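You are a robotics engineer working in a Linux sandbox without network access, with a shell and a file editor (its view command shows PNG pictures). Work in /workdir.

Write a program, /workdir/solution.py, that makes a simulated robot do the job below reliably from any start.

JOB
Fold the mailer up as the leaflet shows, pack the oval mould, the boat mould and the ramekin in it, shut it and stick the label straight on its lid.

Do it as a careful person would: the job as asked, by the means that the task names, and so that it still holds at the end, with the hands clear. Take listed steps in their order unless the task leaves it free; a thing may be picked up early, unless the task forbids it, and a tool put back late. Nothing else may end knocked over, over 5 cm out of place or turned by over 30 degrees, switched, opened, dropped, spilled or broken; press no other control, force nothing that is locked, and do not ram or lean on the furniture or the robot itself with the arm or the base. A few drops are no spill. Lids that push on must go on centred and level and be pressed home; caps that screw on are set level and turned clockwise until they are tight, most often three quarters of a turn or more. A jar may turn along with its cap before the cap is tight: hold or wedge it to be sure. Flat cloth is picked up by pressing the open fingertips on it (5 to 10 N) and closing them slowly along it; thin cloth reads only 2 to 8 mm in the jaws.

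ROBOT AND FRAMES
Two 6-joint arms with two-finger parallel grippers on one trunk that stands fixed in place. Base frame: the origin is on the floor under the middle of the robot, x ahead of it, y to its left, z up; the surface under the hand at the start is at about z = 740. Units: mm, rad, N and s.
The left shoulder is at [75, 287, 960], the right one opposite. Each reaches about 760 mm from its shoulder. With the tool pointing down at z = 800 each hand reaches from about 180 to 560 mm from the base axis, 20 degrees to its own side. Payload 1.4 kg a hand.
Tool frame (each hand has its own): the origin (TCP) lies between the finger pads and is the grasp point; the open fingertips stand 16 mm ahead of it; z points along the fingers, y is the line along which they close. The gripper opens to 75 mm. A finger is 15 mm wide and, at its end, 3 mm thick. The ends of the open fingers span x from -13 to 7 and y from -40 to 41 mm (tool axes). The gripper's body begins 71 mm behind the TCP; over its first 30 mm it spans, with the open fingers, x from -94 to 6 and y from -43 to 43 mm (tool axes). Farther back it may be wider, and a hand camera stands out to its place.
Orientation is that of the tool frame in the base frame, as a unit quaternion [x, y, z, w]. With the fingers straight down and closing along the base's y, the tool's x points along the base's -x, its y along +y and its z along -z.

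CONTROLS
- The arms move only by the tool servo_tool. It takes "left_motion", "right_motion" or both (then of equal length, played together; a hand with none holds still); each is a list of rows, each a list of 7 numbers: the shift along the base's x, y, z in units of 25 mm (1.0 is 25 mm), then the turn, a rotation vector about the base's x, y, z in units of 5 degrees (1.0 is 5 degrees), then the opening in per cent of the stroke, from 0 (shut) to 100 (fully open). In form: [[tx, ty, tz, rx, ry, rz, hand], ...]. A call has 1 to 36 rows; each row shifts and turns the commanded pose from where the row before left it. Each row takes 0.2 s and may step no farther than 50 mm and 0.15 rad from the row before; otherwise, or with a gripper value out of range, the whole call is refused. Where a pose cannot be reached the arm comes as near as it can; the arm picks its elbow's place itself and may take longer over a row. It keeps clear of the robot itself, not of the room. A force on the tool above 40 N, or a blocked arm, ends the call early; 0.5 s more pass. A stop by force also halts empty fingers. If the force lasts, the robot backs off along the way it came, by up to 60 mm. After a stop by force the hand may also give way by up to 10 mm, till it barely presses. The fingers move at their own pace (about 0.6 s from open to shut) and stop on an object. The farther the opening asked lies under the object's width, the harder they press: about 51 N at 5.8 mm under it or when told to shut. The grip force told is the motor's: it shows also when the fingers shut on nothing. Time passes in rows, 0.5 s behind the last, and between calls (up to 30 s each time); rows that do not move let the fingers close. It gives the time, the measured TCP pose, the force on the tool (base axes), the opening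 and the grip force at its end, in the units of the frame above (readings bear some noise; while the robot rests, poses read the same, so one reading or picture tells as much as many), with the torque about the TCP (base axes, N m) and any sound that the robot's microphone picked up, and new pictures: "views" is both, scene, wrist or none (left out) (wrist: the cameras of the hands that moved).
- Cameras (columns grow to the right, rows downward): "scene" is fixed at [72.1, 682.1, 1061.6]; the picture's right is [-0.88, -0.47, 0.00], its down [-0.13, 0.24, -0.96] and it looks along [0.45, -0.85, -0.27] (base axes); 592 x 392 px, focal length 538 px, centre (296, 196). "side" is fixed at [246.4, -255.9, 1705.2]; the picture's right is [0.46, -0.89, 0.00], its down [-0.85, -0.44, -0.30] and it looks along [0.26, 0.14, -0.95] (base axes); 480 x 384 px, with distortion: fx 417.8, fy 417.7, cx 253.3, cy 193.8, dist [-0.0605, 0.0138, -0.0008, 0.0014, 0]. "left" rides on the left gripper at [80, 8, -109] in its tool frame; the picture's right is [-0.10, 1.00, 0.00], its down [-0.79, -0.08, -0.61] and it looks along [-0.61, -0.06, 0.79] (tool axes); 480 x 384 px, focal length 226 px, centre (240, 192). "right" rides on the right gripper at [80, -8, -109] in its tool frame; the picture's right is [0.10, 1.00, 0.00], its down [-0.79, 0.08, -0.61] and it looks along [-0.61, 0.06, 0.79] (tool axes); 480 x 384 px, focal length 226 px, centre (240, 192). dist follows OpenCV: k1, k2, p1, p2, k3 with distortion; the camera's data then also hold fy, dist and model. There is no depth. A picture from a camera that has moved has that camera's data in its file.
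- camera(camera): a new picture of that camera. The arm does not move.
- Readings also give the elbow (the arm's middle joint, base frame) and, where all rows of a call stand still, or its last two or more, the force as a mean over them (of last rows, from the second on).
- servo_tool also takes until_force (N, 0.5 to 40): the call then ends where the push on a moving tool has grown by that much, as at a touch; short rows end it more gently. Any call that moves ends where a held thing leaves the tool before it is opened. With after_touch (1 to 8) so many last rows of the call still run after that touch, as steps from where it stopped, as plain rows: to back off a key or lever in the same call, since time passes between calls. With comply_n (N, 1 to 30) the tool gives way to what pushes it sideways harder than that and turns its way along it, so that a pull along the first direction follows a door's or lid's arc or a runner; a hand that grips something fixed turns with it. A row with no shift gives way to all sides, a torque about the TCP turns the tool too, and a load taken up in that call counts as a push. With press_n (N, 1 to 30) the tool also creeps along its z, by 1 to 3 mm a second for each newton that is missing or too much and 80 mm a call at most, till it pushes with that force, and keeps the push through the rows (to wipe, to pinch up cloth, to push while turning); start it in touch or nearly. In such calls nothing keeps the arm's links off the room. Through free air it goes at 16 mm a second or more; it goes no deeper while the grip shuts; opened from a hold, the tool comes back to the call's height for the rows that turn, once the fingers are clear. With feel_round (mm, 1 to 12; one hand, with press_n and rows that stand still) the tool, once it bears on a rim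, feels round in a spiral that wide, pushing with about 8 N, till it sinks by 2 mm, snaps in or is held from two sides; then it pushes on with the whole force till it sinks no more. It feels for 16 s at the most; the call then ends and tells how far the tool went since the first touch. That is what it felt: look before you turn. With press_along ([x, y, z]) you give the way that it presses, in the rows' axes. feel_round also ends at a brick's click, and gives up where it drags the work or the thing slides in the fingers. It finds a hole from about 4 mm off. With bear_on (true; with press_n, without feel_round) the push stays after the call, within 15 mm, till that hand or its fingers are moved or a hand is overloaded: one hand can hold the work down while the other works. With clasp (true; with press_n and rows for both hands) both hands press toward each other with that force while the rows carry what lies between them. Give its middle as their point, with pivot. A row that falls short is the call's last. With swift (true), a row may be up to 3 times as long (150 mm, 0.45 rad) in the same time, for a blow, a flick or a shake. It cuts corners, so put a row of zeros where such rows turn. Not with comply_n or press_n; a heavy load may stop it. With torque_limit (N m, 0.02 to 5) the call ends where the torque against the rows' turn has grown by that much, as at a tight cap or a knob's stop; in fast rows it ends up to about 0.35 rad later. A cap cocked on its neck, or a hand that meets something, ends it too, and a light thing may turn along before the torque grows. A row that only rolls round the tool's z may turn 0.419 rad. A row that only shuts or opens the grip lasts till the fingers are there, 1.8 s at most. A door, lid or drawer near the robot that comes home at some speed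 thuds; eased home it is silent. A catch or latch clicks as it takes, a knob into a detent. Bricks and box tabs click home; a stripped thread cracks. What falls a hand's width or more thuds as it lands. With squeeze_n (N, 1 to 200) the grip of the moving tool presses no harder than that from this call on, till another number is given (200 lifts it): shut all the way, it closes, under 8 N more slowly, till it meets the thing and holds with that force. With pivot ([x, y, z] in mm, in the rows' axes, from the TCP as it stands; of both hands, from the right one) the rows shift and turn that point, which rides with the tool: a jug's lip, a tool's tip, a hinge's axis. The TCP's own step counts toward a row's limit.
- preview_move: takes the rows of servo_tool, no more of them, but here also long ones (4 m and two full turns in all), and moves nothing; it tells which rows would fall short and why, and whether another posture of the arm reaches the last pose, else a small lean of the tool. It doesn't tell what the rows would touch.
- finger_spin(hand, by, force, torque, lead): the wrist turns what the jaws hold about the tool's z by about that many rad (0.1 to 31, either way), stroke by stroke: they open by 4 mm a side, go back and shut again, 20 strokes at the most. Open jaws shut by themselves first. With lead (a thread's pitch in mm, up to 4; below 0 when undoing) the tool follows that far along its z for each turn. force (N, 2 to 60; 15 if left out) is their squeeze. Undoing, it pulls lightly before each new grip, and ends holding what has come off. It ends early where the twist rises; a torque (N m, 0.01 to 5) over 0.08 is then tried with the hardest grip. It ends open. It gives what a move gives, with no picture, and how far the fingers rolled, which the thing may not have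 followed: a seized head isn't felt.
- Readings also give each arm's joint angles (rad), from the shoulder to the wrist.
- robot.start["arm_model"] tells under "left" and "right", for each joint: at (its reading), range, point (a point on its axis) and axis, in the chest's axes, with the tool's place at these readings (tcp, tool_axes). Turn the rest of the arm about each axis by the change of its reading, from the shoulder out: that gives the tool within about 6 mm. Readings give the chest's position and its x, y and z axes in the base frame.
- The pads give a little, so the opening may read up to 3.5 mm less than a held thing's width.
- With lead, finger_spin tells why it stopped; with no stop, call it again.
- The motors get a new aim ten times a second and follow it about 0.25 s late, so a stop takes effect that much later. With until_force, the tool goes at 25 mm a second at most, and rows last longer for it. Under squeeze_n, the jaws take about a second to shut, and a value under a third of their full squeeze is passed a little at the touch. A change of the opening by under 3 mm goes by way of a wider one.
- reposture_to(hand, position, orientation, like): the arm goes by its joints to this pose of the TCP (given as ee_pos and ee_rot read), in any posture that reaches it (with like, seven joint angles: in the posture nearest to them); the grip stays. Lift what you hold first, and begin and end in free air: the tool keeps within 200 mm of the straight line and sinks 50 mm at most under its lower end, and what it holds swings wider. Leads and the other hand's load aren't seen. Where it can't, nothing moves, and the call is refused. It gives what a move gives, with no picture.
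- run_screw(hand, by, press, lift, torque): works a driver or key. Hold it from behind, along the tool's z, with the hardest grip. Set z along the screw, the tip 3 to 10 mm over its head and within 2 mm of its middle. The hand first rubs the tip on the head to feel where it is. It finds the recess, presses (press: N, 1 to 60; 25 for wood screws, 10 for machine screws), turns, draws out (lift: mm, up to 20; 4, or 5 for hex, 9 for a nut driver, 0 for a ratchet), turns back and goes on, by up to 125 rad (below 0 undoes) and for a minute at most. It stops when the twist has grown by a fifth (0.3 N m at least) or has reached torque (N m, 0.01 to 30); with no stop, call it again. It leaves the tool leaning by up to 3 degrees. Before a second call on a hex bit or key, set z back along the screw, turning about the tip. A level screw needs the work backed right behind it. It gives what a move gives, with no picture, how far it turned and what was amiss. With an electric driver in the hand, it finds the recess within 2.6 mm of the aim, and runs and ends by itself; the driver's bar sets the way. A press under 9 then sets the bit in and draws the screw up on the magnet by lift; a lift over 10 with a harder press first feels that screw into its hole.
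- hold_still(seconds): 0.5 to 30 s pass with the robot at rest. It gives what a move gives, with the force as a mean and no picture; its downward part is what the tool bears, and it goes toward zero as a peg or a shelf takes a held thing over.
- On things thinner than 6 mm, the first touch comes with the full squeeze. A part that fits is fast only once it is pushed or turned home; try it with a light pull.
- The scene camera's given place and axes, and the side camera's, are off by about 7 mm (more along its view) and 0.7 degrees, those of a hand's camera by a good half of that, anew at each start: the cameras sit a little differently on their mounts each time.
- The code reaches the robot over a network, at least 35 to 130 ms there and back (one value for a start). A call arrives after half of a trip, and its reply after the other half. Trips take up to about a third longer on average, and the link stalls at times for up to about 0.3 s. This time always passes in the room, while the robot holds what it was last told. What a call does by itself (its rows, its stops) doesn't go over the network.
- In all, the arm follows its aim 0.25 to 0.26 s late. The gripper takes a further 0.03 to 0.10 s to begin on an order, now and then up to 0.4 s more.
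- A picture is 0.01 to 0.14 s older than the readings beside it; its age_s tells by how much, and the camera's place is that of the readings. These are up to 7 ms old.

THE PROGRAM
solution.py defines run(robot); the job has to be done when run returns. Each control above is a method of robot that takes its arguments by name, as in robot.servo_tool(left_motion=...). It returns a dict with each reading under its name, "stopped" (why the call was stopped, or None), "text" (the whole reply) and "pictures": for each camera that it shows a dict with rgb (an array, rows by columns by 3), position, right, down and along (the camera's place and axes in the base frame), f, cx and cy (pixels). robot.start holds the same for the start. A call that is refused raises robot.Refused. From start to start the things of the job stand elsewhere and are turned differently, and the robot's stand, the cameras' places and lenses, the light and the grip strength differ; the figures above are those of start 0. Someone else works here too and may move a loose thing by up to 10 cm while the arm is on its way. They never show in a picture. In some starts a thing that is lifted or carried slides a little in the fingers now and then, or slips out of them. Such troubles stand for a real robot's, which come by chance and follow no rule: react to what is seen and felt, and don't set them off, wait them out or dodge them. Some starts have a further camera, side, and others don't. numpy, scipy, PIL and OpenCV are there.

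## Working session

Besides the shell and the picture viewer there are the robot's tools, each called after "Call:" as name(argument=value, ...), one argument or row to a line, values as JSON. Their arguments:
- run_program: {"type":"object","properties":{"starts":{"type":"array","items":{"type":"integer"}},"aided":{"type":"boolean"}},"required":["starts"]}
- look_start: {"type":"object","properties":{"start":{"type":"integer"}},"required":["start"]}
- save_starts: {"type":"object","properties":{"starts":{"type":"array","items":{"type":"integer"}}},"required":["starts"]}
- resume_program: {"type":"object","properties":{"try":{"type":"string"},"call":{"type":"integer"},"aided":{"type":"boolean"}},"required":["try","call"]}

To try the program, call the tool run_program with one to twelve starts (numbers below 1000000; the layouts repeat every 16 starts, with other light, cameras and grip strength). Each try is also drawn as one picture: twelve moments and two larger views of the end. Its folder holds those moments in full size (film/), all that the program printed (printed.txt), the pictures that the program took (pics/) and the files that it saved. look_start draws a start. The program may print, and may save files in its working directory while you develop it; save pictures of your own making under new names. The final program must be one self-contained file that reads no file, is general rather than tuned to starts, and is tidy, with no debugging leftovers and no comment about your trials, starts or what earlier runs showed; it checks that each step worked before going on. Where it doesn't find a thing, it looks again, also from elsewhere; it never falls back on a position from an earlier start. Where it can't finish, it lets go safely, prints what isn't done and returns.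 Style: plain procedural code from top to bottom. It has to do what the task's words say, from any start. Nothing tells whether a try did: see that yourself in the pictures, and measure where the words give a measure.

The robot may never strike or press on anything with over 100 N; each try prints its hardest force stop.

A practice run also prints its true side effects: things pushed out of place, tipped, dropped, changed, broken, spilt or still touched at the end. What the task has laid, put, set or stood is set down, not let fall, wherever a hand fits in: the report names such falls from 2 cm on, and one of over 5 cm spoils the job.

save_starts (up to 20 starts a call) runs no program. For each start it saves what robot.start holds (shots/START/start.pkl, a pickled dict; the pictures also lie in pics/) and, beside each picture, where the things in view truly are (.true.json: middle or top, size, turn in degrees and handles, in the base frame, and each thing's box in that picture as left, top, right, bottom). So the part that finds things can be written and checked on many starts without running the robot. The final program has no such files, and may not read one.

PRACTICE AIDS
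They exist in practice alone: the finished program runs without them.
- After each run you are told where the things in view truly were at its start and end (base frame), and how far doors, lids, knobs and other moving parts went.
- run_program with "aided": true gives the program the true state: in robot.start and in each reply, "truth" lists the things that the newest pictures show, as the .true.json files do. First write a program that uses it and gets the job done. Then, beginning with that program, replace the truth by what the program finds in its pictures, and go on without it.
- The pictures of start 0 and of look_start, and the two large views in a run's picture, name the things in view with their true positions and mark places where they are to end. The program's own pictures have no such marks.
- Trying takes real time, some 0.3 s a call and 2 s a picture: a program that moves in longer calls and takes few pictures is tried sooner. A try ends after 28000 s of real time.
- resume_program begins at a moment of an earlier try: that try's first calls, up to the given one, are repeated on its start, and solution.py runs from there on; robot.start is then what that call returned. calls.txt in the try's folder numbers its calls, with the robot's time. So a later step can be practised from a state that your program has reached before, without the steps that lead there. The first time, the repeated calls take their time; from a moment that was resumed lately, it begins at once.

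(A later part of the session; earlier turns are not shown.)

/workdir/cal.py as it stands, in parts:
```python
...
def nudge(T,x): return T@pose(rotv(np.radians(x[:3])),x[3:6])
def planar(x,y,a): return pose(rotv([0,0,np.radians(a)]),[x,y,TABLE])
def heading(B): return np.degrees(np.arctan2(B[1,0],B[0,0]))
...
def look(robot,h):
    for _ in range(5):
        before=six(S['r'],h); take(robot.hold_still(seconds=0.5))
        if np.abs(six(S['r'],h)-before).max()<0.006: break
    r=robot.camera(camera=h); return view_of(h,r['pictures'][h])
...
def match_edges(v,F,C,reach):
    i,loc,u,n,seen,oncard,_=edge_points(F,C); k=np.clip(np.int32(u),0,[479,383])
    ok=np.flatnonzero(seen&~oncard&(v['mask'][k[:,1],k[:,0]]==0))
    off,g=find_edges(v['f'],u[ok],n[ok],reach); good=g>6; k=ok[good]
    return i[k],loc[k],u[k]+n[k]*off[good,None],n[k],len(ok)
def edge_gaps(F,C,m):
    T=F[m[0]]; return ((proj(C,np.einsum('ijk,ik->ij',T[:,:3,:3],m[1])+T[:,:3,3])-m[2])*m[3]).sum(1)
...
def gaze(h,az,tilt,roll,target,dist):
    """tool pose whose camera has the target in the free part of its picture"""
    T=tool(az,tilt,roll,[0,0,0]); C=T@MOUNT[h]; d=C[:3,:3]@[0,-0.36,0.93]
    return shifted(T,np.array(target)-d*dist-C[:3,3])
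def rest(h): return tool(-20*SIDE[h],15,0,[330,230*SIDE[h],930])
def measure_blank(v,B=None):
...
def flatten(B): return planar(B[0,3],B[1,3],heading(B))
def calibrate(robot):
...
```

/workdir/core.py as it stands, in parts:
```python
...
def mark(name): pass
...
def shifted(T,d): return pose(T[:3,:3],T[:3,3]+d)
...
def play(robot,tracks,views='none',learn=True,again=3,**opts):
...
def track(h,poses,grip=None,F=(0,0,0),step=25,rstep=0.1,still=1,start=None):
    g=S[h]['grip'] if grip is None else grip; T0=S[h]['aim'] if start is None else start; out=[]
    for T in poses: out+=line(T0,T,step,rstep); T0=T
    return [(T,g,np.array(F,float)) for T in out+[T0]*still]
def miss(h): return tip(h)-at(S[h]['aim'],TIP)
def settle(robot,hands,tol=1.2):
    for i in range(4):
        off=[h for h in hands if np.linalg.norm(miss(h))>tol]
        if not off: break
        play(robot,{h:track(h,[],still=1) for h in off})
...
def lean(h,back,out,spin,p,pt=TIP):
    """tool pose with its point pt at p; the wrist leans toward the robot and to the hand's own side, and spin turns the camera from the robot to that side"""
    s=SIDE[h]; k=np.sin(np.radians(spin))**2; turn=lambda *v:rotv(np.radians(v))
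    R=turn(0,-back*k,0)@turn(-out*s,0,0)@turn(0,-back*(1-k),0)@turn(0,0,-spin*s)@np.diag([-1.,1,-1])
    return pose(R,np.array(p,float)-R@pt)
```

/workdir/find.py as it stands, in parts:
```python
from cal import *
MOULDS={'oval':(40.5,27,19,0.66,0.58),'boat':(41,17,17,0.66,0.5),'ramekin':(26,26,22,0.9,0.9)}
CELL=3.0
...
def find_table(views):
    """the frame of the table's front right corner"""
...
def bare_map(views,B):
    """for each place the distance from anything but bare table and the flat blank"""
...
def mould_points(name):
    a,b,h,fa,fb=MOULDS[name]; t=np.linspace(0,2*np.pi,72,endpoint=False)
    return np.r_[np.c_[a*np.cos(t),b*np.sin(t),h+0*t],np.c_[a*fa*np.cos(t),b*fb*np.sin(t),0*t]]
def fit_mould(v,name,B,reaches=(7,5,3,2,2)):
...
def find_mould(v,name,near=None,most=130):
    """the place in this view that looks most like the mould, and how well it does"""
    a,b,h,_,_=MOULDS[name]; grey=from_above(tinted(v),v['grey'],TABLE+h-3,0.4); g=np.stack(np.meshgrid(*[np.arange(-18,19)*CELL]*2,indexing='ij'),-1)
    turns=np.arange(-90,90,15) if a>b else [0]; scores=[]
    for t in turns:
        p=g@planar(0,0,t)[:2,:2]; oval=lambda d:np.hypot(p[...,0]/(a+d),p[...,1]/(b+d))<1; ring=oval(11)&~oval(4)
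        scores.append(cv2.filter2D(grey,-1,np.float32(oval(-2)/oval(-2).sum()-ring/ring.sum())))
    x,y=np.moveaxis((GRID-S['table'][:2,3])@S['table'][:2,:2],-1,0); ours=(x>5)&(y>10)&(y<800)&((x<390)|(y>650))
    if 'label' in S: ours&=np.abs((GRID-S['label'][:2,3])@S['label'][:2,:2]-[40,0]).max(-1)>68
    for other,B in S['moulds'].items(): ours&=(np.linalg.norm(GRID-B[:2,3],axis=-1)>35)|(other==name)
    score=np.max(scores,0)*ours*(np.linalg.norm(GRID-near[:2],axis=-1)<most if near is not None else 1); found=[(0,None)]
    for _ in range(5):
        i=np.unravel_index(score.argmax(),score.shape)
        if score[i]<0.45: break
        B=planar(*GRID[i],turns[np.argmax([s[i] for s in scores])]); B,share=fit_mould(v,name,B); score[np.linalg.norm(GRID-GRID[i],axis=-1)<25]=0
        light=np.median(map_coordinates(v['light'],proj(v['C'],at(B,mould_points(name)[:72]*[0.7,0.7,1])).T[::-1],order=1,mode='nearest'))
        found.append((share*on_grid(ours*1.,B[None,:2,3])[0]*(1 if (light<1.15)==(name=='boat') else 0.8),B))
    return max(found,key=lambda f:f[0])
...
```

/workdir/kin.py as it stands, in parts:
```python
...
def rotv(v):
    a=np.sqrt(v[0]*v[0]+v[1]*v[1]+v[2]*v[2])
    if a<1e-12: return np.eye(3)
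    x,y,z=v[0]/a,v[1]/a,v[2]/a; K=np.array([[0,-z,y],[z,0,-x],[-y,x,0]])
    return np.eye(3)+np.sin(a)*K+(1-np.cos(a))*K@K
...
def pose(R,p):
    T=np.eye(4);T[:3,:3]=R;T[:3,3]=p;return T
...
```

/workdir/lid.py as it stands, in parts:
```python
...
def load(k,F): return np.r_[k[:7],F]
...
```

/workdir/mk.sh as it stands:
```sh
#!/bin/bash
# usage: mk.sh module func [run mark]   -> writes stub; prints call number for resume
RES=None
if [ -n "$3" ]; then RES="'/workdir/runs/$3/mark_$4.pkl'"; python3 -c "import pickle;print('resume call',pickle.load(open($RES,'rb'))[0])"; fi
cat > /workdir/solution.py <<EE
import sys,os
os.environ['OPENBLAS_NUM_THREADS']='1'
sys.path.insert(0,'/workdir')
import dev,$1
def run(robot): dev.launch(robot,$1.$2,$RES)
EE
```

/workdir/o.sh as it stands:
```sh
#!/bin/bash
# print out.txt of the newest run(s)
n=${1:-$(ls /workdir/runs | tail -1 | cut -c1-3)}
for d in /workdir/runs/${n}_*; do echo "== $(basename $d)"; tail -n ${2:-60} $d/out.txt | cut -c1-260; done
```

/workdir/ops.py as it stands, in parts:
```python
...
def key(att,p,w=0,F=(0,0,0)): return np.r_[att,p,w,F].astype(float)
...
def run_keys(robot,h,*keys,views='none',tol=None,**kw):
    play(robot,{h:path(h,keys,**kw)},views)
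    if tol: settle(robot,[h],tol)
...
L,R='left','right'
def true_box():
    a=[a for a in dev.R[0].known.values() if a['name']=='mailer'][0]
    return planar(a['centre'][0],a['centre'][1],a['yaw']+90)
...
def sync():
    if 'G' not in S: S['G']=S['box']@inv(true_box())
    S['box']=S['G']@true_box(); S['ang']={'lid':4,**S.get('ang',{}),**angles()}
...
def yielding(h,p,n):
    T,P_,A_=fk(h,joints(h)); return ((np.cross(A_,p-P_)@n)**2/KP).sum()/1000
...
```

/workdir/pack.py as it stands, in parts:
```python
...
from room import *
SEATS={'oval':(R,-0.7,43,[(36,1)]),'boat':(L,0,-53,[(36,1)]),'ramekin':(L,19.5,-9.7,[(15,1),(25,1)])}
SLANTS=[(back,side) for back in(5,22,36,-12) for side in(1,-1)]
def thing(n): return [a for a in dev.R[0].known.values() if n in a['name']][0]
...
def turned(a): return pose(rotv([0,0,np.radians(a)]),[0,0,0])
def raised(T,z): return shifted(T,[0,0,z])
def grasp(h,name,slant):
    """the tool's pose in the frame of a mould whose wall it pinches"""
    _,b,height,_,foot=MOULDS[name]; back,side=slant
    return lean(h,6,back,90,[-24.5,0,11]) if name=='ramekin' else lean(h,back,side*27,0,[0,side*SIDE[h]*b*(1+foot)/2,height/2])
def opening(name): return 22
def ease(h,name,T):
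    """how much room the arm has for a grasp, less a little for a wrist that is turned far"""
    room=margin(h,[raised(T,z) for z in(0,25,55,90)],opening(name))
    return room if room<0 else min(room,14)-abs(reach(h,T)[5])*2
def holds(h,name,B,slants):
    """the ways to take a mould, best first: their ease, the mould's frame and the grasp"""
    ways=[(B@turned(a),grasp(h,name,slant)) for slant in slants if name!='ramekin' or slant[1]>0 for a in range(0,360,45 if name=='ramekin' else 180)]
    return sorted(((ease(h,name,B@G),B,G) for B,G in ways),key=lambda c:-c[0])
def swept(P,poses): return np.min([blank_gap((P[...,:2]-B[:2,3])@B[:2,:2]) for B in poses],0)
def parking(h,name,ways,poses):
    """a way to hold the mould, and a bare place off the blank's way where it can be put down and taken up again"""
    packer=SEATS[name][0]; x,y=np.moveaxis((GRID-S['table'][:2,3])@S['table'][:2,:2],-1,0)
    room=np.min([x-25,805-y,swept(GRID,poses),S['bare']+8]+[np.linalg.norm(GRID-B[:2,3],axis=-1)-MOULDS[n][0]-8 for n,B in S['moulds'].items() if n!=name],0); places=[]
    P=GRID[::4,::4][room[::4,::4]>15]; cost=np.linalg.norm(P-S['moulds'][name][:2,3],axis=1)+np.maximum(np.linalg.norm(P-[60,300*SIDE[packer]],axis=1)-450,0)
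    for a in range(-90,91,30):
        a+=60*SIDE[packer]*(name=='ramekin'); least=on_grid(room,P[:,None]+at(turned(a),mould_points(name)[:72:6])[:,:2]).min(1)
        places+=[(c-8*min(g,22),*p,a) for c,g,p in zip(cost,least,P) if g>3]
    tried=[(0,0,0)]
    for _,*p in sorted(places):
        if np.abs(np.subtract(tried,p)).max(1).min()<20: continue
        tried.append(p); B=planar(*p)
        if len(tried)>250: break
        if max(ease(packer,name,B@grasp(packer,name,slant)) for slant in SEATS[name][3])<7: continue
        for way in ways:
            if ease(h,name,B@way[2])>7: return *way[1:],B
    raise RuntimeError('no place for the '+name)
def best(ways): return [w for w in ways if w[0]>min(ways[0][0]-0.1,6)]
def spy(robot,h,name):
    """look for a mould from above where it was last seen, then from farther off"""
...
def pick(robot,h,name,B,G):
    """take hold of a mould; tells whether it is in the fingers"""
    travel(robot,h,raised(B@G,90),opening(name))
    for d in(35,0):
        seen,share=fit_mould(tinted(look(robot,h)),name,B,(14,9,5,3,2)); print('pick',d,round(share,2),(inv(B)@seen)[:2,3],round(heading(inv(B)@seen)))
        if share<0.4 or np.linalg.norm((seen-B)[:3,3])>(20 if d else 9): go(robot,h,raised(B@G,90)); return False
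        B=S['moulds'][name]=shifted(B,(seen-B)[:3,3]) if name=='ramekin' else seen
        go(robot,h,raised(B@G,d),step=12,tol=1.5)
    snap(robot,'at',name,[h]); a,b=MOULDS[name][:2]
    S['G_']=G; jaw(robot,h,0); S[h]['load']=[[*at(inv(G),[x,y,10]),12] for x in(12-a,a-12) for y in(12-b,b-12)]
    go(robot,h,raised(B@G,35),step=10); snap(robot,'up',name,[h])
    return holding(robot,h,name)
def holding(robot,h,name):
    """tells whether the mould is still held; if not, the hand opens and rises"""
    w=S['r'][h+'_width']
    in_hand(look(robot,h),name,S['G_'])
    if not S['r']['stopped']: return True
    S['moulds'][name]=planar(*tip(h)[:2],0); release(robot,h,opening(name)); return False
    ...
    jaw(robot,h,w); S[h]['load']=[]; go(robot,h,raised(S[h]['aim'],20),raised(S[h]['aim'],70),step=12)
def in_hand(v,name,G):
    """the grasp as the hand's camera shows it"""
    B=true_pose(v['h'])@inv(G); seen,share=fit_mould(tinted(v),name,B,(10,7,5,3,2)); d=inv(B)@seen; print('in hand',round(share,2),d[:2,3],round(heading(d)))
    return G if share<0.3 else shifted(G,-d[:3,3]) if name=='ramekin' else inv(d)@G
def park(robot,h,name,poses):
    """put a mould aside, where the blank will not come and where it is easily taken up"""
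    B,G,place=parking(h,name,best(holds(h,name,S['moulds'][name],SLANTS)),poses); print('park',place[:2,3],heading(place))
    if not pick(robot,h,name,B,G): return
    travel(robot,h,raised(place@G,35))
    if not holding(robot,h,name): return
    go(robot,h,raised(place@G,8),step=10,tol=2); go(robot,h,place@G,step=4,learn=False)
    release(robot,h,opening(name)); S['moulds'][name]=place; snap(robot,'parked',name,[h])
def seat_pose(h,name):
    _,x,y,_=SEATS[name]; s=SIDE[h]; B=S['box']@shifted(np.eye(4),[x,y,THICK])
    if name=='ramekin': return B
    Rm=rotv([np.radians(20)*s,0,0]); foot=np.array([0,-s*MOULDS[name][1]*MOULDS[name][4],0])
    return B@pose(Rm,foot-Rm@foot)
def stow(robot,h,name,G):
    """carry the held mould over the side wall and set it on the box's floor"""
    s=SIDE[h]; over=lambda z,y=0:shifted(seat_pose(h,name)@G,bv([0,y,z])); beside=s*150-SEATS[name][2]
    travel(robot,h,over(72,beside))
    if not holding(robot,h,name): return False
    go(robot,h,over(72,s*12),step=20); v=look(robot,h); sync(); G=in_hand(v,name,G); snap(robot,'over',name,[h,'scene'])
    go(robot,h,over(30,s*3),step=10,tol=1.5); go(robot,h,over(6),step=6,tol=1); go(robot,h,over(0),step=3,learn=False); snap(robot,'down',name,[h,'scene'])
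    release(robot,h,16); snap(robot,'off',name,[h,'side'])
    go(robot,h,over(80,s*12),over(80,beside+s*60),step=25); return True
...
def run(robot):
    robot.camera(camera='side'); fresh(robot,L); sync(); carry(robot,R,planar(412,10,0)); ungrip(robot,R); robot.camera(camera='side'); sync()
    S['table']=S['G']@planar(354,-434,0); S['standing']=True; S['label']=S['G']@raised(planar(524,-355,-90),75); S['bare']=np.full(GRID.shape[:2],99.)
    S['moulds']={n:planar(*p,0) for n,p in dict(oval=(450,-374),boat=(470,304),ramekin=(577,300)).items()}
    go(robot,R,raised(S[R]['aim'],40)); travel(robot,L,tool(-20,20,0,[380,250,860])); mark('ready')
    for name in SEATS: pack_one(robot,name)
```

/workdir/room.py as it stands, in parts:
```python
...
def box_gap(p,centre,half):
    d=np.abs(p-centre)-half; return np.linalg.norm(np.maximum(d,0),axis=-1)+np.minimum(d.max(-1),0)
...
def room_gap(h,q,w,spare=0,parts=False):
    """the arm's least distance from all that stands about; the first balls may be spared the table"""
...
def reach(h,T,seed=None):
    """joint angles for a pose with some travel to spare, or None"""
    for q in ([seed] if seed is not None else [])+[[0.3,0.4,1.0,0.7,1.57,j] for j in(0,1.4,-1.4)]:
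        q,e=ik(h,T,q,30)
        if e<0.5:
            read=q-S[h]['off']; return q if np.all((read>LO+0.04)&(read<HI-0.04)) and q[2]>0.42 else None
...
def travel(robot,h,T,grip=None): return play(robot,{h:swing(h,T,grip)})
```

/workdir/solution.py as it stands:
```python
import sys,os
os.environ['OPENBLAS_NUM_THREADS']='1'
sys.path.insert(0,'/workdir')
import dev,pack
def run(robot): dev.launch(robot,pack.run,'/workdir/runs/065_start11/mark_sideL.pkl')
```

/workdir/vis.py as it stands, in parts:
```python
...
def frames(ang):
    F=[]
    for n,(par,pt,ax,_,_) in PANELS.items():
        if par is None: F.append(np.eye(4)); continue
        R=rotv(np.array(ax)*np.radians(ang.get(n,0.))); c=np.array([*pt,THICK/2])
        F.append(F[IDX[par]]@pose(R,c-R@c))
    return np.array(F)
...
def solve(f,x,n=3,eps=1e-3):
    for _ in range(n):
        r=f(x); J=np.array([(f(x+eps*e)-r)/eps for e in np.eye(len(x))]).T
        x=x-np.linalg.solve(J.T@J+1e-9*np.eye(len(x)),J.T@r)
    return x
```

View /workdir/pics/o.png

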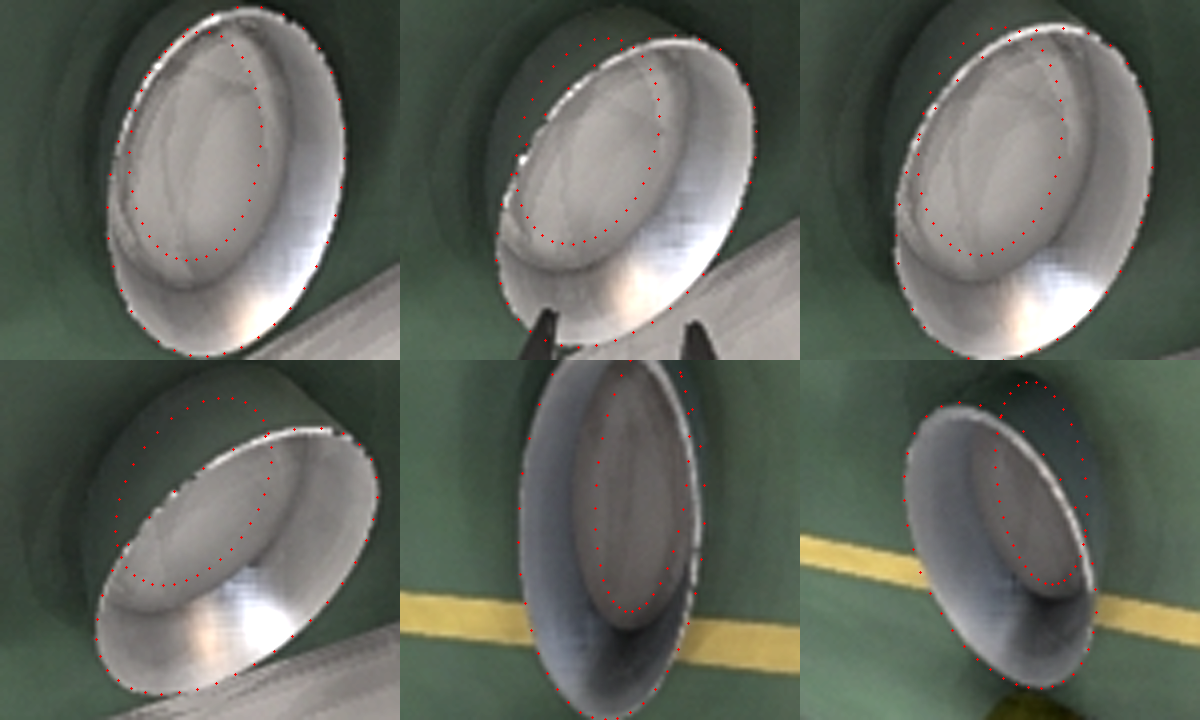

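```bash
cd /workdir; python3 - <<'E'
s=open('/workdir/find.py').read()
s=s.replace("MOULDS={'oval':(40.5,27,19,0.66,0.58),'boat':(41,17,17,0.66,0.5),'ramekin':(26,26,22,0.9,0.9)}","MOULDS={'oval':(40.5,27,19),'boat':(41,17,17),'ramekin':(26,26,22)}")
s=s.replace("""    a,b,h,fa,fb=MOULDS[name]; t=np.linspace(0,2*np.pi,72,endpoint=False)
    return np.r_[np.c_[a*np.cos(t),b*np.sin(t),h+0*t],np.c_[a*fa*np.cos(t),b*fb*np.sin(t),0*t]]""",'''    """the rim, and the ramekin's foot; a tin's outside mirrors the table and does not show"""
    a,b,h=MOULDS[name]; t=np.linspace(0,2*np.pi,72,endpoint=False); rim=np.c_[a*np.cos(t),b*np.sin(t),h+0*t]
    return np.r_[rim,rim*[0.93,0.93,0]] if name=='ramekin' else rim''')
s=s.replace("a,b,h,_,_=MOULDS[name]","a,b,h=MOULDS[name]")
open('/workdir/find.py','w').write(s)
s=open('/workdir/pack.py').read()
s=s.replace("_,b,height,_,foot=MOULDS[name]; back,side=slant","_,b,height=MOULDS[name]; back,side=slant")
s=s.replace("lean(h,back,side*27,0,[0,side*SIDE[h]*b*(1+foot)/2,height/2])","lean(h,back,side*15,0,[0,side*SIDE[h]*(b-3),height/2-1])")
s=s.replace("def opening(name): return 22\n","PINCH=28\n").replace("opening(name)","PINCH")
s=s.replace("Rm=rotv([np.radians(20)*s,0,0]); foot=np.array([0,-s*MOULDS[name][1]*MOULDS[name][4],0])","Rm=rotv([np.radians(10)*s,0,0]); foot=np.array([0,-s*(MOULDS[name][1]-5),0])")
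s=s.replace("in_hand(look(robot,h),name,S['G_'])\n    if not S['r']['stopped']: return True","\n    if 1<w<8: return True").replace("S['G_']=G; ","")
s=s.replace("        B=S['moulds'][name]=shifted(B,(seen-B)[:3,3]) if name=='ramekin' else seen\n","        B=S['moulds'][name]=shifted(B,(seen-B)[:3,3]) if name=='ramekin' or reach(h,seen@G) is None else seen\n")
s=s.replace("return room if room<0 else min(room,14)-abs(reach(h,T)[5])*2","return room if room<0 else min(room,14)-abs(reach(h,T)[5])**3")
open('/workdir/pack.py','w').write(s)
E
./mk.sh pack run 065_start11 sideL
```

```text
resume call 152
```

Call:
resume_program(
  try="065_start11",
  call=152,
  aided=true,
)

```text
start 11: the program ran to its end; ended at 343 s after 11 calls; force stops 0; side effects: none; picture: runs/087_start11/film.png
truly, at the start (base frame, mm): mailer middle [427.0, -25.0, 741.0], turned -90.0 degrees; oval mould middle [450.0, -374.0, 749.0], turned -26.0 degrees; mailer inside top [431.0, -25.0, 743.0], turned -90.0 degrees; boat mould middle [470.0, 304.0, 748.0], turned 167.0 degrees; ramekin middle [577.0, 300.0, 751.0], turned 129.0 degrees; label middle [524.0, -355.0, 815.0], turned -90.0 degrees; mailer right front ear middle [348.0, -132.0, 741.0], turned to -0.0 degrees (shut 90.0, open 0.0); mailer left front ear middle [348.0, 83.0, 741.0], turned to -0.0 degrees (shut 90.0, open 0.0); mailer right wall top middle [427.0, -174.0, 741.0], turned to -0.0 degrees (shut 90.0, open 0.0); mailer right outer wall middle [427.0, -142.0, 741.0], turned to -0.0 degrees (shut 90.0, open 0.0); mailer right inner wall middle [427.0, -206.0, 741.0], turned to -0.0 degrees (shut 90.0, open 0.0); mailer left wall top middle [427.0, 125.0, 741.0], turned to -0.0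 degrees (shut 90.0, open 0.0); mailer left outer wall middle [427.0, 93.0, 741.0], turned to -0.0 degrees (shut 90.0, open 0.0); mailer left inner wall middle [427.0, 157.0, 741.0], turned to -0.0 degrees (shut 90.0, open 0.0); mailer front wall middle [347.0, -24.0, 741.0], turned to -0.0 degrees (shut 90.0, open 0.0); mailer right back ear middle [506.0, -132.0, 741.0], turned to 0.0 degrees (shut 90.0, open 0.0)
truly, at the end (base frame, mm): mailer middle [401.0, 18.0, 741.0], turned -88.0 degrees; oval mould middle [450.0, -374.0, 749.0], turned -26.0 degrees; mailer inside top [405.0, 18.0, 743.0], turned -88.0 degrees; boat mould middle [470.0, 304.0, 748.0], turned 167.0 degrees; ramekin middle [577.0, 300.0, 751.0], turned 129.0 degrees; label middle [524.0, -355.0, 815.0], turned -90.0 degrees; label feeder middle [569.0, -355.0, 777.0], turned -90.0 degrees; mailer left lid wing middle [458.0, 118.0, 849.0], turned to -1.4 degrees (shut 90.0, open 0.0); mailer left wall top middle [398.0, 103.0, 799.0], turned to 94.8 degrees (shut 90.0, open 0.0); mailer left outer wall middle [398.0, 107.0, 771.0], turned to 89.5 degrees (shut 90.0, open 0.0); mailer left front ear middle [370.0, 102.0, 769.0], turned to 89.4 degrees (shut 90.0, open 0.0); plain silver cup middle [418.0, 400.0, 753.0], turned -128.0 degrees; mailer left inner wall middle [398.0, 100.0, 771.0], turned to 84.5 degrees (shut 90.0, open 0.0); fluted gold cup middle [494.0, 400.0, 753.0], turned -128.0 degrees; plain silver cup middle [418.0, 475.0, 753.0], turned -141.0 degrees; mailer lid middle [461.0, 20.0, 849.0], turned to -1.2 degrees (shut 90.0, open 0.0)
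truly, parts that move: mailer right front ear turns from 90 (shut) to 0 (open) degrees: -0 at the start, -0 to -0 on the way, -0 at the end; mailer left front ear turns from 90 (shut) to 0 (open) degrees: -0 at the start, -0 to 89.4 on the way, 89.4 at the end; mailer right wall top turns from 90 (shut) to 0 (open) degrees: -0 at the start, -0 to 94.6 on the way, 94.5 at the end; mailer right outer wall turns from 90 (shut) to 0 (open) degrees: -0 at the start, -0 to 89.5 on the way, 89.5 at the end; mailer right inner wall turns from 90 (shut) to 0 (open) degrees: -0 at the start, -0 to 84.7 on the way, 84.7 at the end; mailer left wall top turns from 90 (shut) to 0 (open) degrees: -0 at the start, -0 to 94.8 on the way, 94.8 at the end; mailer left outer wall turns from 90 (shut) to 0 (open) degrees: -0 at the start, -0 to 89.5 on the way, 89.5 at the end; mailer left inner wall turns from 90 (shut) to 0 (open) degrees: -0 at the start, -0 to 84.5 on the way, 84.5 at the end
```

```bash
cd /workdir; ./o.sh "" 100 | grep -v "swing\|spy\|MARK" | cut -c1-120
```

```text
== 087_start11
163 seen [ 445.8 -377.3  740. ] [450.0, -374.0, 749.0] ease -105.90604942128772
163 Traceback (most recent call last):
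  File "/workdir/dev.py", line 20, in launch
    try: fn(robot)
         ~~^^^^^^^
  File "/workdir/pack.py", line 111, in run
    for name in SEATS: pack_one(robot,name)
                       ~~~~~~~~^^^^^^^^^^^^
  File "/workdir/pack.py", line 103, in pack_one
    if score<4: park(robot,h,name,[S['box']])
                ~~~~^^^^^^^^^^^^^^^^^^^^^^^^^
  File "/workdir/pack.py", line 79, in park
    B,G,place=parking(h,name,best(holds(h,name,S['moulds'][name],SLANTS)),poses); print('park',place[:2,3],heading(place
              ~~~~~~~^^^^^^^^^^^^^^^^^^^^^^^^^^^^^^^^^^^^^^^^^^^^^^^^^^^^^^^^^^^
  File "/workdir/pack.py", line 42, in parking
    raise RuntimeError('no place for the '+name)
RuntimeError: no place for the oval

163 END real 23 cpu 10 sim None
```

```bash
cd /workdir; cat > t4.py <<'E'
from pack import *
import pickle
n,s=pickle.load(open('runs/087_start11/mark_end.pkl','rb')); S.update(s); print(np.degrees(S[R]['off']).round(1))
for sl in SLANTS:
  for a in (0,180):
    T=S['moulds']['oval']@turned(a)@grasp(R,'oval',sl); o=[]
    for z in (0,55,90):
        q=reach(R,raised(T,z)); o.append(None if q is None else {k:v for k,v in room_gap(R,q,28,6,True).items() if v<15})
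    q=ik(R,T)[0]; print(sl,a,o,np.degrees(q).round())
E
python3 t4.py
```

```text
[-2.3  0.1 -0.2  0.3 -1.3  0.6]
(5, 1) 0 [{'wall': -68, 'feeder': -43}, {'wall': -68, 'feeder': -16}, {'wall': -68}] [-12.  61.  63.  69.  81. -74.]
(5, 1) 180 [{'wall': -4}, {'wall': -4}, {'wall': -4}] [-15.  27. 127.  12.  98. 103.]
(5, -1) 0 [{'wall': -19, 'feeder': 2}, {'wall': -19}, {'wall': -19}] [ -5.  30. 123.  11.  91. -68.]
(5, -1) 180 [{'wall': -46, 'feeder': -39}, {'wall': -46, 'feeder': -16}, {'wall': -46}] [-19.  59.  67.  69.  93.  99.]
(22, 1) 0 [{'wall': -93, 'feeder': -39}, {'wall': -93, 'feeder': -17}, {'wall': -93}] [-18.  58.  70.  64.  66. -80.]
(22, 1) 180 [{'feeder': 9}, {}, {}] [ -5.  31. 120.  24. 116. 114.]
(22, -1) 0 [{'wall': -52, 'feeder': 14}, {'wall': -52}, {'wall': -52}] [-14.  26. 129.   5.  72. -76.]
(22, -1) 180 [{'wall': -20, 'feeder': -44}, None, None] [-12.  64.  58.  78. 107. 106.]
(36, 1) 0 [{'wall': -106, 'feeder': -38}, {'wall': -106, 'feeder': -17}, {'wall': -106}] [-24.  57.  73.  62.  53. -85.]
(36, 1) 180 [None, None, None] [  1.  39. 109.  39. 128. 118.]
(36, -1) 0 [{'wall': -72}, {'wall': -72}, {'wall': -72}] [-22.  28. 130.   3.  56. -84.]
(36, -1) 180 [None, None, None] [ -7.  72.  46.  88. 118. 113.]
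(-12, 1) 0 [{'wall': -33, 'feeder': -47}, None, None] [ -5.  69.  51.  78.  96. -69.]
(-12, 1) 180 [{'wall': -30}, {'wall': -30}, {'wall': -30}] [-24.  30. 129.   6.  79.  93.]
(-12, -1) 0 [{'feeder': 6}, {}, {}] [  3.  38. 113.  23. 108. -59.]
(-12, -1) 180 [{'wall': -88, 'feeder': -34}, {'wall': -88, 'feeder': -16}, {'wall': -88}] [-25.  58.  73.  63.  77.  92.]
```

```bash
cd /workdir; python3 - <<'E'
s=open('/workdir/pack.py').read()
a=s.index('def grasp'); b=s.index('PINCH=28')
s=s[:a]+'''def grasp(h,name,back,side,along):
    """the tool's pose in the frame of a mould whose wall it pinches, so many degrees along the rim from the middle of a side"""
    a,b,height=MOULDS[name]; c,s=cs(along); k=side*SIDE[h]; slope,inset=(5,1.5) if a==b else (15,3)
    return shifted(turned(-k*np.degrees(np.arctan2(b*s,a*c)))@lean(h,back,side*slope,0,[0,0,height/2-1]),[(a-inset)*s,k*(b-inset)*c,0])
'''+s[b:]
a=s.index('def holds'); b=s.index('def swept')
s=s[:a]+'''def holds(h,name,B,slants):
    """the ways to take a mould, best first: their ease, the mould's frame and the grasp"""
    ways=[(B@turned(a),grasp(h,name,*slant),slant[2]) for slant in slants if name=='oval' or not slant[2] for a in range(0,360,45 if name=='ramekin' else 180)]
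    return sorted(((ease(h,B@G)-abs(along)/20,B,G) for B,G,along in ways),key=lambda c:-c[0])
'''+s[b:]
s=s.replace("def ease(h,name,T)","def ease(h,T)").replace("ease(packer,name,B@grasp(packer,name,slant))","ease(packer,B@grasp(packer,name,*slant))").replace("ease(h,name,B@way[2])","ease(h,B@way[2])")
s=s.replace("[(36,1)]","[(36,1,0)]").replace("[(15,1),(25,1)]","[(15,-1,0),(25,-1,0)]").replace("SLANTS=[(back,side) for back in(5,22,36,-12) for side in(1,-1)]","SLANTS=[(back,side,along) for back in(5,22,36,-12) for side in(1,-1) for along in(0,45,-45,90)]")
s=s.replace("a+=60*SIDE[packer]*(name=='ramekin'); least","least").replace(".max(1).min()<20: continue",".max(1).min()<min(20+len(tried)/5,29): continue").replace("if len(tried)>250","if len(tried)>500")
s=s.replace("if name=='ramekin': return B\n","if name=='ramekin': return B@turned(-90*s)\n")
s=s.replace("return [w for w in ways if w[0]>min(ways[0][0]-0.1,6)]","return [w for w in ways[:6] if w[0]>min(ways[0][0]-2,8)]")
open('/workdir/pack.py','w').write(s)
E
cat > t4.py <<'E'
from pack import *
import pickle,time
n,s=pickle.load(open('runs/087_start11/mark_end.pkl','rb')); S.update(s); t=time.time()
p=(GRID-S['table'][:2,3])@S['table'][:2,:2]; S['bare']=p.min(-1)
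w=best(holds(R,'oval',S['moulds']['oval'],SLANTS)); print([round(x[0]) for x in w],time.time()-t); B=parking(R,'oval',w,[S['box']])[2]; print(B[:2,3],heading(B),time.time()-t)
print((seat_pose(L,'ramekin')@grasp(L,'ramekin',15,-1,0)-S['box']@lean(L,6,15,90,[-5,-9.7,13])).round(2))
E
python3 t4.py; python3 t3.py; sed -i "s/S\['bare'\]=np.full(GRID.shape\[:2\],99.)/S['bare']=((GRID-S['table'][:2,3])@S['table'][:2,:2]).min(-1)/" pack.py
```

```text
[5, 5, 4] 2.074971914291382
[ 442. -344.] -90.0 3.70630145072937
[[-0.   0.  -0.   0.3]
 [-0.   0.  -0.   0. ]
 [-0.  -0.  -0.   0. ]
 [ 0.   0.   0.   0. ]]
0 258 ramekin gap -11 pick 14 -> [526. 184.] g 23 | boat gap -9 pick 13 -> [334. 268.] g 23 | oval gap 81 | o 14 | b 12 | r 14 6
3 243 ramekin gap -32 pick 14 -> [526. 160.] g 24 | boat gap -47 pick 14 -> [610. 136.] g 31 | oval gap 191 | o 14 | b -10 stage 8 | r 14 7
4 307 ramekin gap -40 pick 14 -> [502. 196.] g 29 | boat gap -4 pick 13 -> [370. 256.] g 12 | oval gap 50 | o 14 | b 12 | r 11 6
6 249 ramekin gap -15 pick 14 -> [514. 136.] g 22 | boat gap 23 | oval gap 186 | o -33 stage 14 | b -6 stage 14 | r 10 9
8 202 ramekin gap -52 pick 14 -> [418. 220.] g 24 | boat gap 25 | oval gap 69 | o -16 stage 14 | b 13 | r 14 6
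9 295 ramekin gap 8 pick 14 -> [490. 172.] g 19 | boat gap -50 pick 14 -> [574. 160.] g 44 | oval gap 32 | o 13 | b 7 | r 12 6
12 297 ramekin gap 59 | boat gap -50 pick 14 -> [382. 268.] g 21 | oval gap -10 pick 14 -> [ 418. -308.] g 68 | o 14 | b 14 | r 14 5
15 190 ramekin gap 24 | boat gap -50 pick 12 -> [502. 208.] g 23 | oval gap 52 | o 14 | b 8 | r 14 2
```

```bash
cd /workdir; python3 - <<'E'
s=open('/workdir/pack.py').read()
s=s.replace("S['bare']+8]+[","S['bare']+8,box_gap((GRID-S['label'][:2,3])@S['label'][:2,:2],[33,0],[72,60])-25]+[")
open('/workdir/pack.py','w').write(s)
E
python3 t4.py | head -2; ./mk.sh pack run 065_start11 sideL
```

```text
[5, 5, 4] 3.172813892364502
[ 442. -260.] 0.0 3.694047689437866
resume call 152
```

Call:
resume_program(
  try="065_start11",
  call=152,
  aided=true,
)

```text
start 11: the program ran to its end; ended at 495 s after 148 calls; force stops 0; side effects: none; picture: runs/088_start11/film.png
truly, at the start (base frame, mm): mailer middle [427.0, -25.0, 741.0], turned -90.0 degrees; oval mould middle [450.0, -374.0, 749.0], turned -26.0 degrees; mailer inside top [431.0, -25.0, 743.0], turned -90.0 degrees; boat mould middle [470.0, 304.0, 748.0], turned 167.0 degrees; ramekin middle [577.0, 300.0, 751.0], turned 129.0 degrees; label middle [524.0, -355.0, 815.0], turned -90.0 degrees; mailer right front ear middle [348.0, -132.0, 741.0], turned to -0.0 degrees (shut 90.0, open 0.0); mailer left front ear middle [348.0, 83.0, 741.0], turned to -0.0 degrees (shut 90.0, open 0.0); mailer right wall top middle [427.0, -174.0, 741.0], turned to -0.0 degrees (shut 90.0, open 0.0); mailer right outer wall middle [427.0, -142.0, 741.0], turned to -0.0 degrees (shut 90.0, open 0.0); mailer right inner wall middle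 [427.0, -206.0, 741.0], turned to -0.0 degrees (shut 90.0, open 0.0); mailer left wall top middle [427.0, 125.0, 741.0], turned to -0.0 degrees (shut 90.0, open 0.0); mailer left outer wall middle [427.0, 93.0, 741.0], turned to -0.0 degrees (shut 90.0, open 0.0); mailer left inner wall middle [427.0, 157.0, 741.0], turned to -0.0 degrees (shut 90.0, open 0.0); mailer front wall middle [347.0, -24.0, 741.0], turned to -0.0 degrees (shut 90.0, open 0.0); mailer right back ear middle [506.0, -132.0, 741.0], turned to 0.0 degrees (shut 90.0, open 0.0)
truly, at the end (base frame, mm): mailer middle [401.0, 19.0, 741.0], turned -89.0 degrees; oval mould middle [406.0, 62.0, 752.0], turned -90.0 degrees; mailer inside top [405.0, 19.0, 743.0], turned -89.0 degrees; boat mould middle [411.0, -35.0, 751.0], turned 93.0 degrees; ramekin middle [422.0, 10.0, 754.0], turned 47.0 degrees; label middle [524.0, -355.0, 815.0], turned -90.0 degrees; mailer left lid wing middle [459.0, 118.0, 849.0], turned to -1.4 degrees (shut 90.0, open 0.0); mailer left wall top middle [399.0, 104.0, 799.0], turned to 94.8 degrees (shut 90.0, open 0.0); mailer right lid wing middle [464.0, -78.0, 849.0], turned to -1.3 degrees (shut 90.0, open 0.0); mailer left outer wall middle [399.0, 107.0, 771.0], turned to 89.5 degrees (shut 90.0, open 0.0); mailer right wall top middle [404.0, -66.0, 799.0], turned to 94.5 degrees (shut 90.0, open 0.0); mailer right outer wall middle [404.0, -70.0, 771.0], turned to 89.5 degrees (shut 90.0, open 0.0); mailer right front ear middle [375.0, -67.0, 769.0], turned to 89.4 degrees (shut 90.0, open 0.0); mailer right inner wall middle [403.0, -62.0, 771.0], turned to 84.7 degrees (shut 90.0, open 0.0); mailer right back ear middle [434.0, -65.0, 771.0], turned to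 89.4 degrees (shut 90.0, open 0.0); plain silver cup middle [418.0, 400.0, 753.0], turned -128.0 degrees
truly, parts that move: mailer right front ear turns from 90 (shut) to 0 (open) degrees: -0 at the start, -0 to 89.4 on the way, 89.4 at the end; mailer left front ear turns from 90 (shut) to 0 (open) degrees: -0 at the start, -0 to 89.4 on the way, 89.4 at the end; mailer right wall top turns from 90 (shut) to 0 (open) degrees: -0 at the start, -0 to 94.6 on the way, 94.5 at the end; mailer right outer wall turns from 90 (shut) to 0 (open) degrees: -0 at the start, -0 to 89.5 on the way, 89.5 at the end; mailer right inner wall turns from 90 (shut) to 0 (open) degrees: -0 at the start, -0 to 84.7 on the way, 84.7 at the end; mailer left wall top turns from 90 (shut) to 0 (open) degrees: -0 at the start, -0 to 94.8 on the way, 94.8 at the end; mailer left outer wall turns from 90 (shut) to 0 (open) degrees: -0 at the start, -0 to 89.5 on the way, 89.5 at the end; mailer left inner wall turns from 90 (shut) to 0 (open) degrees: -0 at the start, -0 to 84.5 on the way, 84.5 at the end
```

```bash
cd /workdir; ./o.sh "" 100 | grep -v "swing\|spy\|MARK" | cut -c1-120
```

```text
== 088_start11
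163 seen [ 446.6 -377.7  740. ] [450.0, -374.0, 749.0] ease -106.06483885565734
163 park [ 442. -260.] 0.0
166 pick 35 0.8 [ 3.  -2.9] 0
171 pick 0 0.78 [0.5 0.8] -1
174 oval at [  35.3 -393.5    9. ] yaw 62 tilt 0 [740.0, 759.0] box [401.  18.] 2.0 lid=-1.2 front~90.8 28.5
177 oval up [  35.4 -389.5   46. ] yaw 67 tilt 3 [774.0, 797.0] box [401.  18.] 2.0 lid=-1.2 front~90.8 3.2
187 oval parked [  32.6 -270.3    9. ] yaw 6 tilt 0 [740.0, 759.0] box [401.  18.] 2.0 lid~-1.2 front~90.8 27.8
190 seen [ 442.4 -253.8  740. ] [443.0, -251.0, 749.0] ease 8.322737625866493
193 pick 35 0.93 [-0.1 -1. ] 0
200 pick 0 0.88 [-0.2  0.9] 1
204 oval at [  32.6 -270.3    9. ] yaw 6 tilt 0 [740.0, 759.0] box [401.  18.] 2.0 lid~-1.2 front~90.8 28.2
207 oval up [  30.4 -275.2   46. ] yaw 12 tilt 3 [775.0, 798.0] box [401.  18.] 2.0 lid~-1.2 front~90.8 3.0
211 in hand 0.38 [-6.9 -5.3] 8
213 oval over [ 0. 30. 87.] yaw 6 tilt 9 [813.0, 841.0] box [401.  18.] 2.0 lid=-1.2 front=90.8 2.9
222 oval down [ 5.7 42.9 16. ] yaw -2 tilt 9 [741.0, 771.0] box [401.  19.] 1.0 lid=-1.2 front=90.8 2.9
226 oval off [ 6.7 40.9 12. ] yaw -1 tilt 0 [743.0, 762.0] box [401.  19.] 1.0 lid=-1.2 front=90.8 15.9
230 seen [467.8 305.4 740. ] [470.0, 304.0, 748.0] ease 10.983227488443658
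233 pick 35 0.86 [-3.6  0.2] 0
236 pick 0 0.87 [ 0.3 -0.7] 0
238 boat at [ 74.  283.8   8. ] yaw 76 tilt 0 [740.0, 757.0] box [401.  19.] 1.0 lid~-1.2 front~90.8 27.7
241 boat up [ 73.9 282.8  44. ] yaw 72 tilt 2 [775.0, 794.0] box [401.  19.] 1.0 lid~-1.2 front~90.8 2.5
245 in hand 0.31 [-7.1  4.6] -6
247 boat over [  0.3 -40.   83. ] yaw -3 tilt 9 [812.0, 834.0] box [401.  19.] 1.0 lid=-1.2 front=90.8 2.5
256 boat down [  9.  -55.2  13. ] yaw 3 tilt 8 [741.0, 765.0] box [401.  19.] 1.0 lid=-1.2 front=90.8 2.5
260 boat off [  9.1 -54.2  11. ] yaw 2 tilt 0 [743.0, 760.0] box [401.  19.] 1.0 lid=-1.2 front=90.8 16.4
264 seen [574.8 301.7 740. ] [577.0, 300.0, 751.0] ease 13.99991584802532
267 pick 35 0.8 [-1.8  0.4] 2
274 pick 0 0.62 [-1.  -2.5] -29
280 ramekin at [180.9 277.9  11. ] yaw 38 tilt 0 [740.0, 762.0] box [401.  19.] 1.0 lid=-1.2 front~90.8 28.5
283 ramekin up [178.8 274.9  50. ] yaw 45 tilt 5 [776.0, 803.0] box [401.  19.] 1.0 lid=-1.2 front~90.8 3.1
287 in hand 0.4 [-2.5 -3. ] 9
289 ramekin over [17.1  4.7 85. ] yaw -44 tilt 4 [812.0, 838.0] box [401.  19.] 1.0 lid=-1.2 front=90.8 3.1
295 ramekin down [20.9 -8.4 15. ] yaw -44 tilt 4 [742.0, 769.0] box [401.  19.] 1.0 lid~-1.2 front=90.8 3.0
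299 ramekin off [20.8 -9.4 14. ] yaw -44 tilt 0 [743.0, 765.0] box [401.  19.] 1.0 lid=-1.2 front=90.8 16.4
300 END real 171 cpu 12 sim 495.2
```

```bash
cd /workdir; python3 - <<'E'
s=open('/workdir/pack.py').read()
a=s.index('def in_hand'); b=s.index('def park(')
s=s[:a]+s[b:]
s=s.replace("v=look(robot,h); sync(); G=in_hand(v,name,G); ","")
s=s.replace("(R,-0.7,43,","(R,0,42.5,").replace("(L,0,-53,","(L,0,-52,")
open('/workdir/pack.py','w').write(s)
E
cat exp12.py
```

```text
from lid import *
import pickle,os
def thing(n): return [a for a in dev.R[0].known.values() if a['name']==n][0]
def slim(v): return {k:v[k] for k in('h','rgb','mask','C','width')}
def up(robot,h): go(robot,h,shifted(S[h]['aim'],[0,0,max(0,900-tip(h)[2])]),step=40,still=0)
def drag(robot,B1,spots,F=6):
    B0=S['box']; pts={h:np.array([*spots[h],3]) for h in HANDS}
    T=lambda h,B,dz=0:lean(h,5,22,20,at(B,pts[h])+[0,0,dz])
    play(robot,{h:track(h,[T(h,B0,90),T(h,B0,12)],grip=0,step=35) for h in HANDS}); settle(robot,HANDS,2)
    play(robot,{h:track(h,[T(h,B0)],step=5,still=0)+[(T(h,B0),0,np.array([0,0,-F]))]*2 for h in HANDS})
    n=int(max(np.linalg.norm(at(B1,p)-at(B0,p)) for p in pts.values())/10)+2; a0,a1=heading(B0),heading(B1); tr={h:[] for h in HANDS}
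    for t in np.r_[np.linspace(0,1,n)[1:],1,1]:
        B=planar(*(B0[:2,3]*(1-t)+B1[:2,3]*t),a0*(1-t)+a1*t)
        for h in HANDS:
            d=at(B1,pts[h])-at(B0,pts[h]); tr[h].append((T(h,B),0,np.r_[d[:2]/np.linalg.norm(d)*0.3*F,-F]))
    play(robot,tr); P('dragged',[at(inv(B1),tip(h)).round(1) for h in HANDS])
    play(robot,{h:track(h,[T(h,B1),T(h,B1,90)],step=15) for h in HANDS})
def run(robot):
    calibrate(robot); sync(); print(true_box()[:3,3],S['box'][:3,3]); out=dict(survey=[slim(v) for v in S['views']],G=S['G'],box=S['box'],close=[])
    start=int(os.getcwd().split('start')[1])%16
    play(robot,{h:track(h,[rest(h)],step=40) for h in HANDS})
    for n,h in(('boat mould',L),('ramekin',L),('oval mould',R),('label',R)):
        a=thing(n); p=np.array(a['centre']); az=np.degrees(np.arctan2(p[1]-300*SIDE[h],p[0]-60))
        for tilt in(3,12,22,32):
            T=gaze(h,az,tilt,0,p,250)
            if ik(h,T,joints(h))[1]<1: break
        go(robot,h,T,step=40,rstep=0.13,still=2); out['close'].append((n,slim(look(robot,h))))
        if n!='label':
            yaw=(a['yaw']+180)%180-90 if n!='ramekin' else az
            T=planar(*p[:2],yaw)@(lean(h,36,8,0,[0,0,10]) if n!='ramekin' else lean(h,6,5,90,[-25,0,12])); T=shifted(T,[0,0,30]-T[:3,2]*100)
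            if ik(h,T,joints(h))[1]<1: go(robot,h,T,step=40,rstep=0.13,still=2); out['close'].append((n,slim(look(robot,h))))
            else: print('no pregrasp',n,yaw)
        up(robot,h)
        if n in('ramekin','label'): go(robot,h,rest(h),step=40,rstep=0.13)
    out['truth']={a['name']:a for a in dev.R[0].known.values()}; pickle.dump(out,open('views.pkl','wb'))
    if start in(0,3,9):
        B=S['box']; B1=planar(B[0,3],B[1,3]/2,0); F={0:4,3:7,9:11}[start]; drag(robot,B1,{L:(0,110),R:(0,-110)},F)
        robot.camera(camera=L); sync(); print('target',B1[:2,3],'got',S['box'][:2,3],heading(S['box']))
```

```bash
cd /workdir; cat > seen.py <<'E'
from ops import *
from room import *
import pickle
VIEW=key((18,18,45),[-45,95,130])
OUT=key((10,40,45),[-20,190,130])
def brownness(rgb):
    a=cv2.GaussianBlur(rgb.astype(np.float32),(0,0),0.7); grey=np.median(a[345:380,170:310].reshape(-1,3),0)+3
    a=a*(grey.mean()/grey*[0.98,0.98,1.04])**0.7; return np.minimum(a[...,0]-a[...,2],4*(a[...,0]-a[...,1]))
def fit_box(v,B,ang,doubt,reaches=(18,14,10,7,5,3,2,2)):
    """the box's pose and folds that match its outline in a picture, and the share of the outline that does"""
    names=NAMES[1:]; start=np.array([ang.get(n,0.) for n in names]); x=np.zeros(9+len(names))
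    spread=np.r_[8,8,4,[0.3]*3,[1.5]*3,[doubt.get(n,3) for n in names]]; moved=lambda x:B@pose(rotv([0,0,np.radians(x[2])]),[x[0],x[1],0])
    model=lambda x:(frames(dict(zip(names,start+x[9:]))),inv(moved(x))@nudge(v['C'],x[3:9]))
    for reach in reaches:
        m=match_edges(v,*model(x),reach); w=2/reach/np.sqrt(1+(edge_gaps(*model(x),m)/(reach/3))**2)
        x=solve(lambda x:np.r_[edge_gaps(*model(x),m)*w,x/spread],x,1,0.01)
    return moved(x),dict(zip(names,start+x[9:])),(np.abs(edge_gaps(*model(x),m))<1).sum()/max(m[4],20)
def observe(robot,h,**folded):
    """look at the box with a free hand; folded tells the angles that the last step should have left"""
    run_keys(robot,h,OUT,VIEW,step=25); v=look(robot,h); v['f']=brownness(v['rgb']); B0,a0=S['box'],{**S['ang'],**folded}
    B,ang,share=fit_box(v,B0,a0,{n:10 for n in ['front','back',*folded]})
    robot.camera(camera='scene'); sync(); e=inv(S['box'])@B
    print('obs',h,round(share,2),'moved',(inv(B0)@S['box'])[:2,3],'err',e[:2,3],round(heading(e),1),{n:(round(ang[n]),round(t)) for n,t in S['ang'].items() if abs(ang[n]-t)>6})
    pickle.dump(dict(v=v,B0=B0,a0=a0,folded=folded,B=S['box'],ang=dict(S['ang'])),open(f'obs{dev.R[0].n:03d}.pkl','wb'))
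    run_keys(robot,h,VIEW,OUT,step=25,still=0)
E
cat > begin.py <<'E'
from pack import *
from seen import *
def survey(robot):
    """find the table, the label and the moulds in the pictures taken so far"""
    V=S['views']; S['table']=find_table(V); S['bare']=bare_map(V,S['box']); S['moulds']={}; S['ang']={}
    S['label']=next(l for l in map(find_label,V[::-1]) if l is not None)
    for name in list(MOULDS)[::-1]: S['moulds'][name]=max((find_mould(v,name) for v in V),key=lambda f:f[0])[1]
    y=np.clip(at(S['table'],[100,495,0])[1],-45,0); edge=at(S['table'],[0,-S['table'][1,3],0])[0]
    S['first']=planar(min(edge+122,400),y,0); S['work']=planar(400,y,0); print('table',S['table'][:2,3],'first',S['first'][:2,3])
def blend(A_,B,t): return planar(*(A_[:2,3]*(1-t)+B[:2,3]*t),heading(A_)*(1-t)+heading(B)*t)
def clear_way(robot):
    """put aside the moulds that lie on the blank or in its way"""
    poses=[blend(a,b,t) for a,b in((S['box'],S['first']),(S['first'],S['work'])) for t in np.linspace(0,1,7)]
    for name in list(MOULDS)[::-1]:
        h=SEATS[name][0]
        for _ in range(4):
            if swept(at(S['moulds'][name],mould_points(name)),poses).min()>(1 if _ else 10): break
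            spy(robot,h,name); park(robot,h,name,poses)
    S['wanted']=None
def see_blank(robot,h):
    B=S['box']; az=np.degrees(np.arctan2(B[1,3]-300*SIDE[h],B[0,3]-60))
    for tilt,dist in((20,260),(10,330)):
        travel(robot,h,gaze(h,az,tilt,0,at(B,[20,30*SIDE[h],0]),dist),0); v=look(robot,h)
        if measure_blank(v,B): S['box']=flatten(v['C']@inv(v['seen'])); return
    raise RuntimeError('the blank is not in sight')
def drag(robot,goal,F=7):
    """slide the flat blank under the fingertips of both hands"""
    start=S['box']; spots={h:np.array([0,115*SIDE[h],THICK]) for h in HANDS}; T=lambda h,B,z=0:lean(h,5,22,45,at(B,spots[h])+[0,0,z])
    for h in HANDS: travel(robot,h,T(h,start,60),0)
    play(robot,{h:track(h,[T(h,start,10)]) for h in HANDS}); settle(robot,HANDS,2)
    play(robot,{h:track(h,[T(h,start)],step=5,still=0)+[(T(h,start),0,np.array([0,0,-F]))]*2 for h in HANDS})
    way={h:at(goal,spots[h])-at(start,spots[h]) for h in HANDS}; pull={h:way[h]/(np.linalg.norm(way[h])+3)*0.45*F for h in HANDS}
    steps=np.linspace(0,1,int(max(map(np.linalg.norm,way.values()))/10)+2)[1:]
    for _ in range(4):
        play(robot,{h:[(T(h,blend(start,goal,t)),0,pull[h]-[0,0,F]) for t in[*steps,1]] for h in HANDS}); steps=[1]; lag={h:-miss(h)*[1,1,0] for h in HANDS}; print('drag',*lag.values(),*pull.values())
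        if max(map(np.linalg.norm,lag.values()))<2.5: break
        for h in HANDS: pull[h]=pull[h]+np.clip(0.7*lag[h]/yielding(h,tip(h),lag[h]/np.linalg.norm(lag[h])),-3,3)
    play(robot,{h:track(h,[T(h,goal),T(h,goal,60)],step=15) for h in HANDS}); S['box']=goal
def straighten(robot):
    for _ in range(4):
        see_blank(robot,L); d=inv(S['first'])@S['box']; print('blank',d[:2,3],round(heading(d),1),'true',(inv(S['first'])@S['G']@true_box())[:2,3])
        if abs(d[0,3])<7 and abs(d[1,3])<12 and abs(heading(d))<4: return
        travel(robot,L,rest(L)); drag(robot,S['first']); travel(robot,R,rest(R))
def start(robot):
    assert calibrate(robot); survey(robot); ang=S['ang']; sync(); mark('cal')
    for h in HANDS: travel(robot,h,rest(h))
    clear_way(robot); mark('clear'); straighten(robot); mark('straight')
E
./mk.sh begin start
```

```text
(no output)
```

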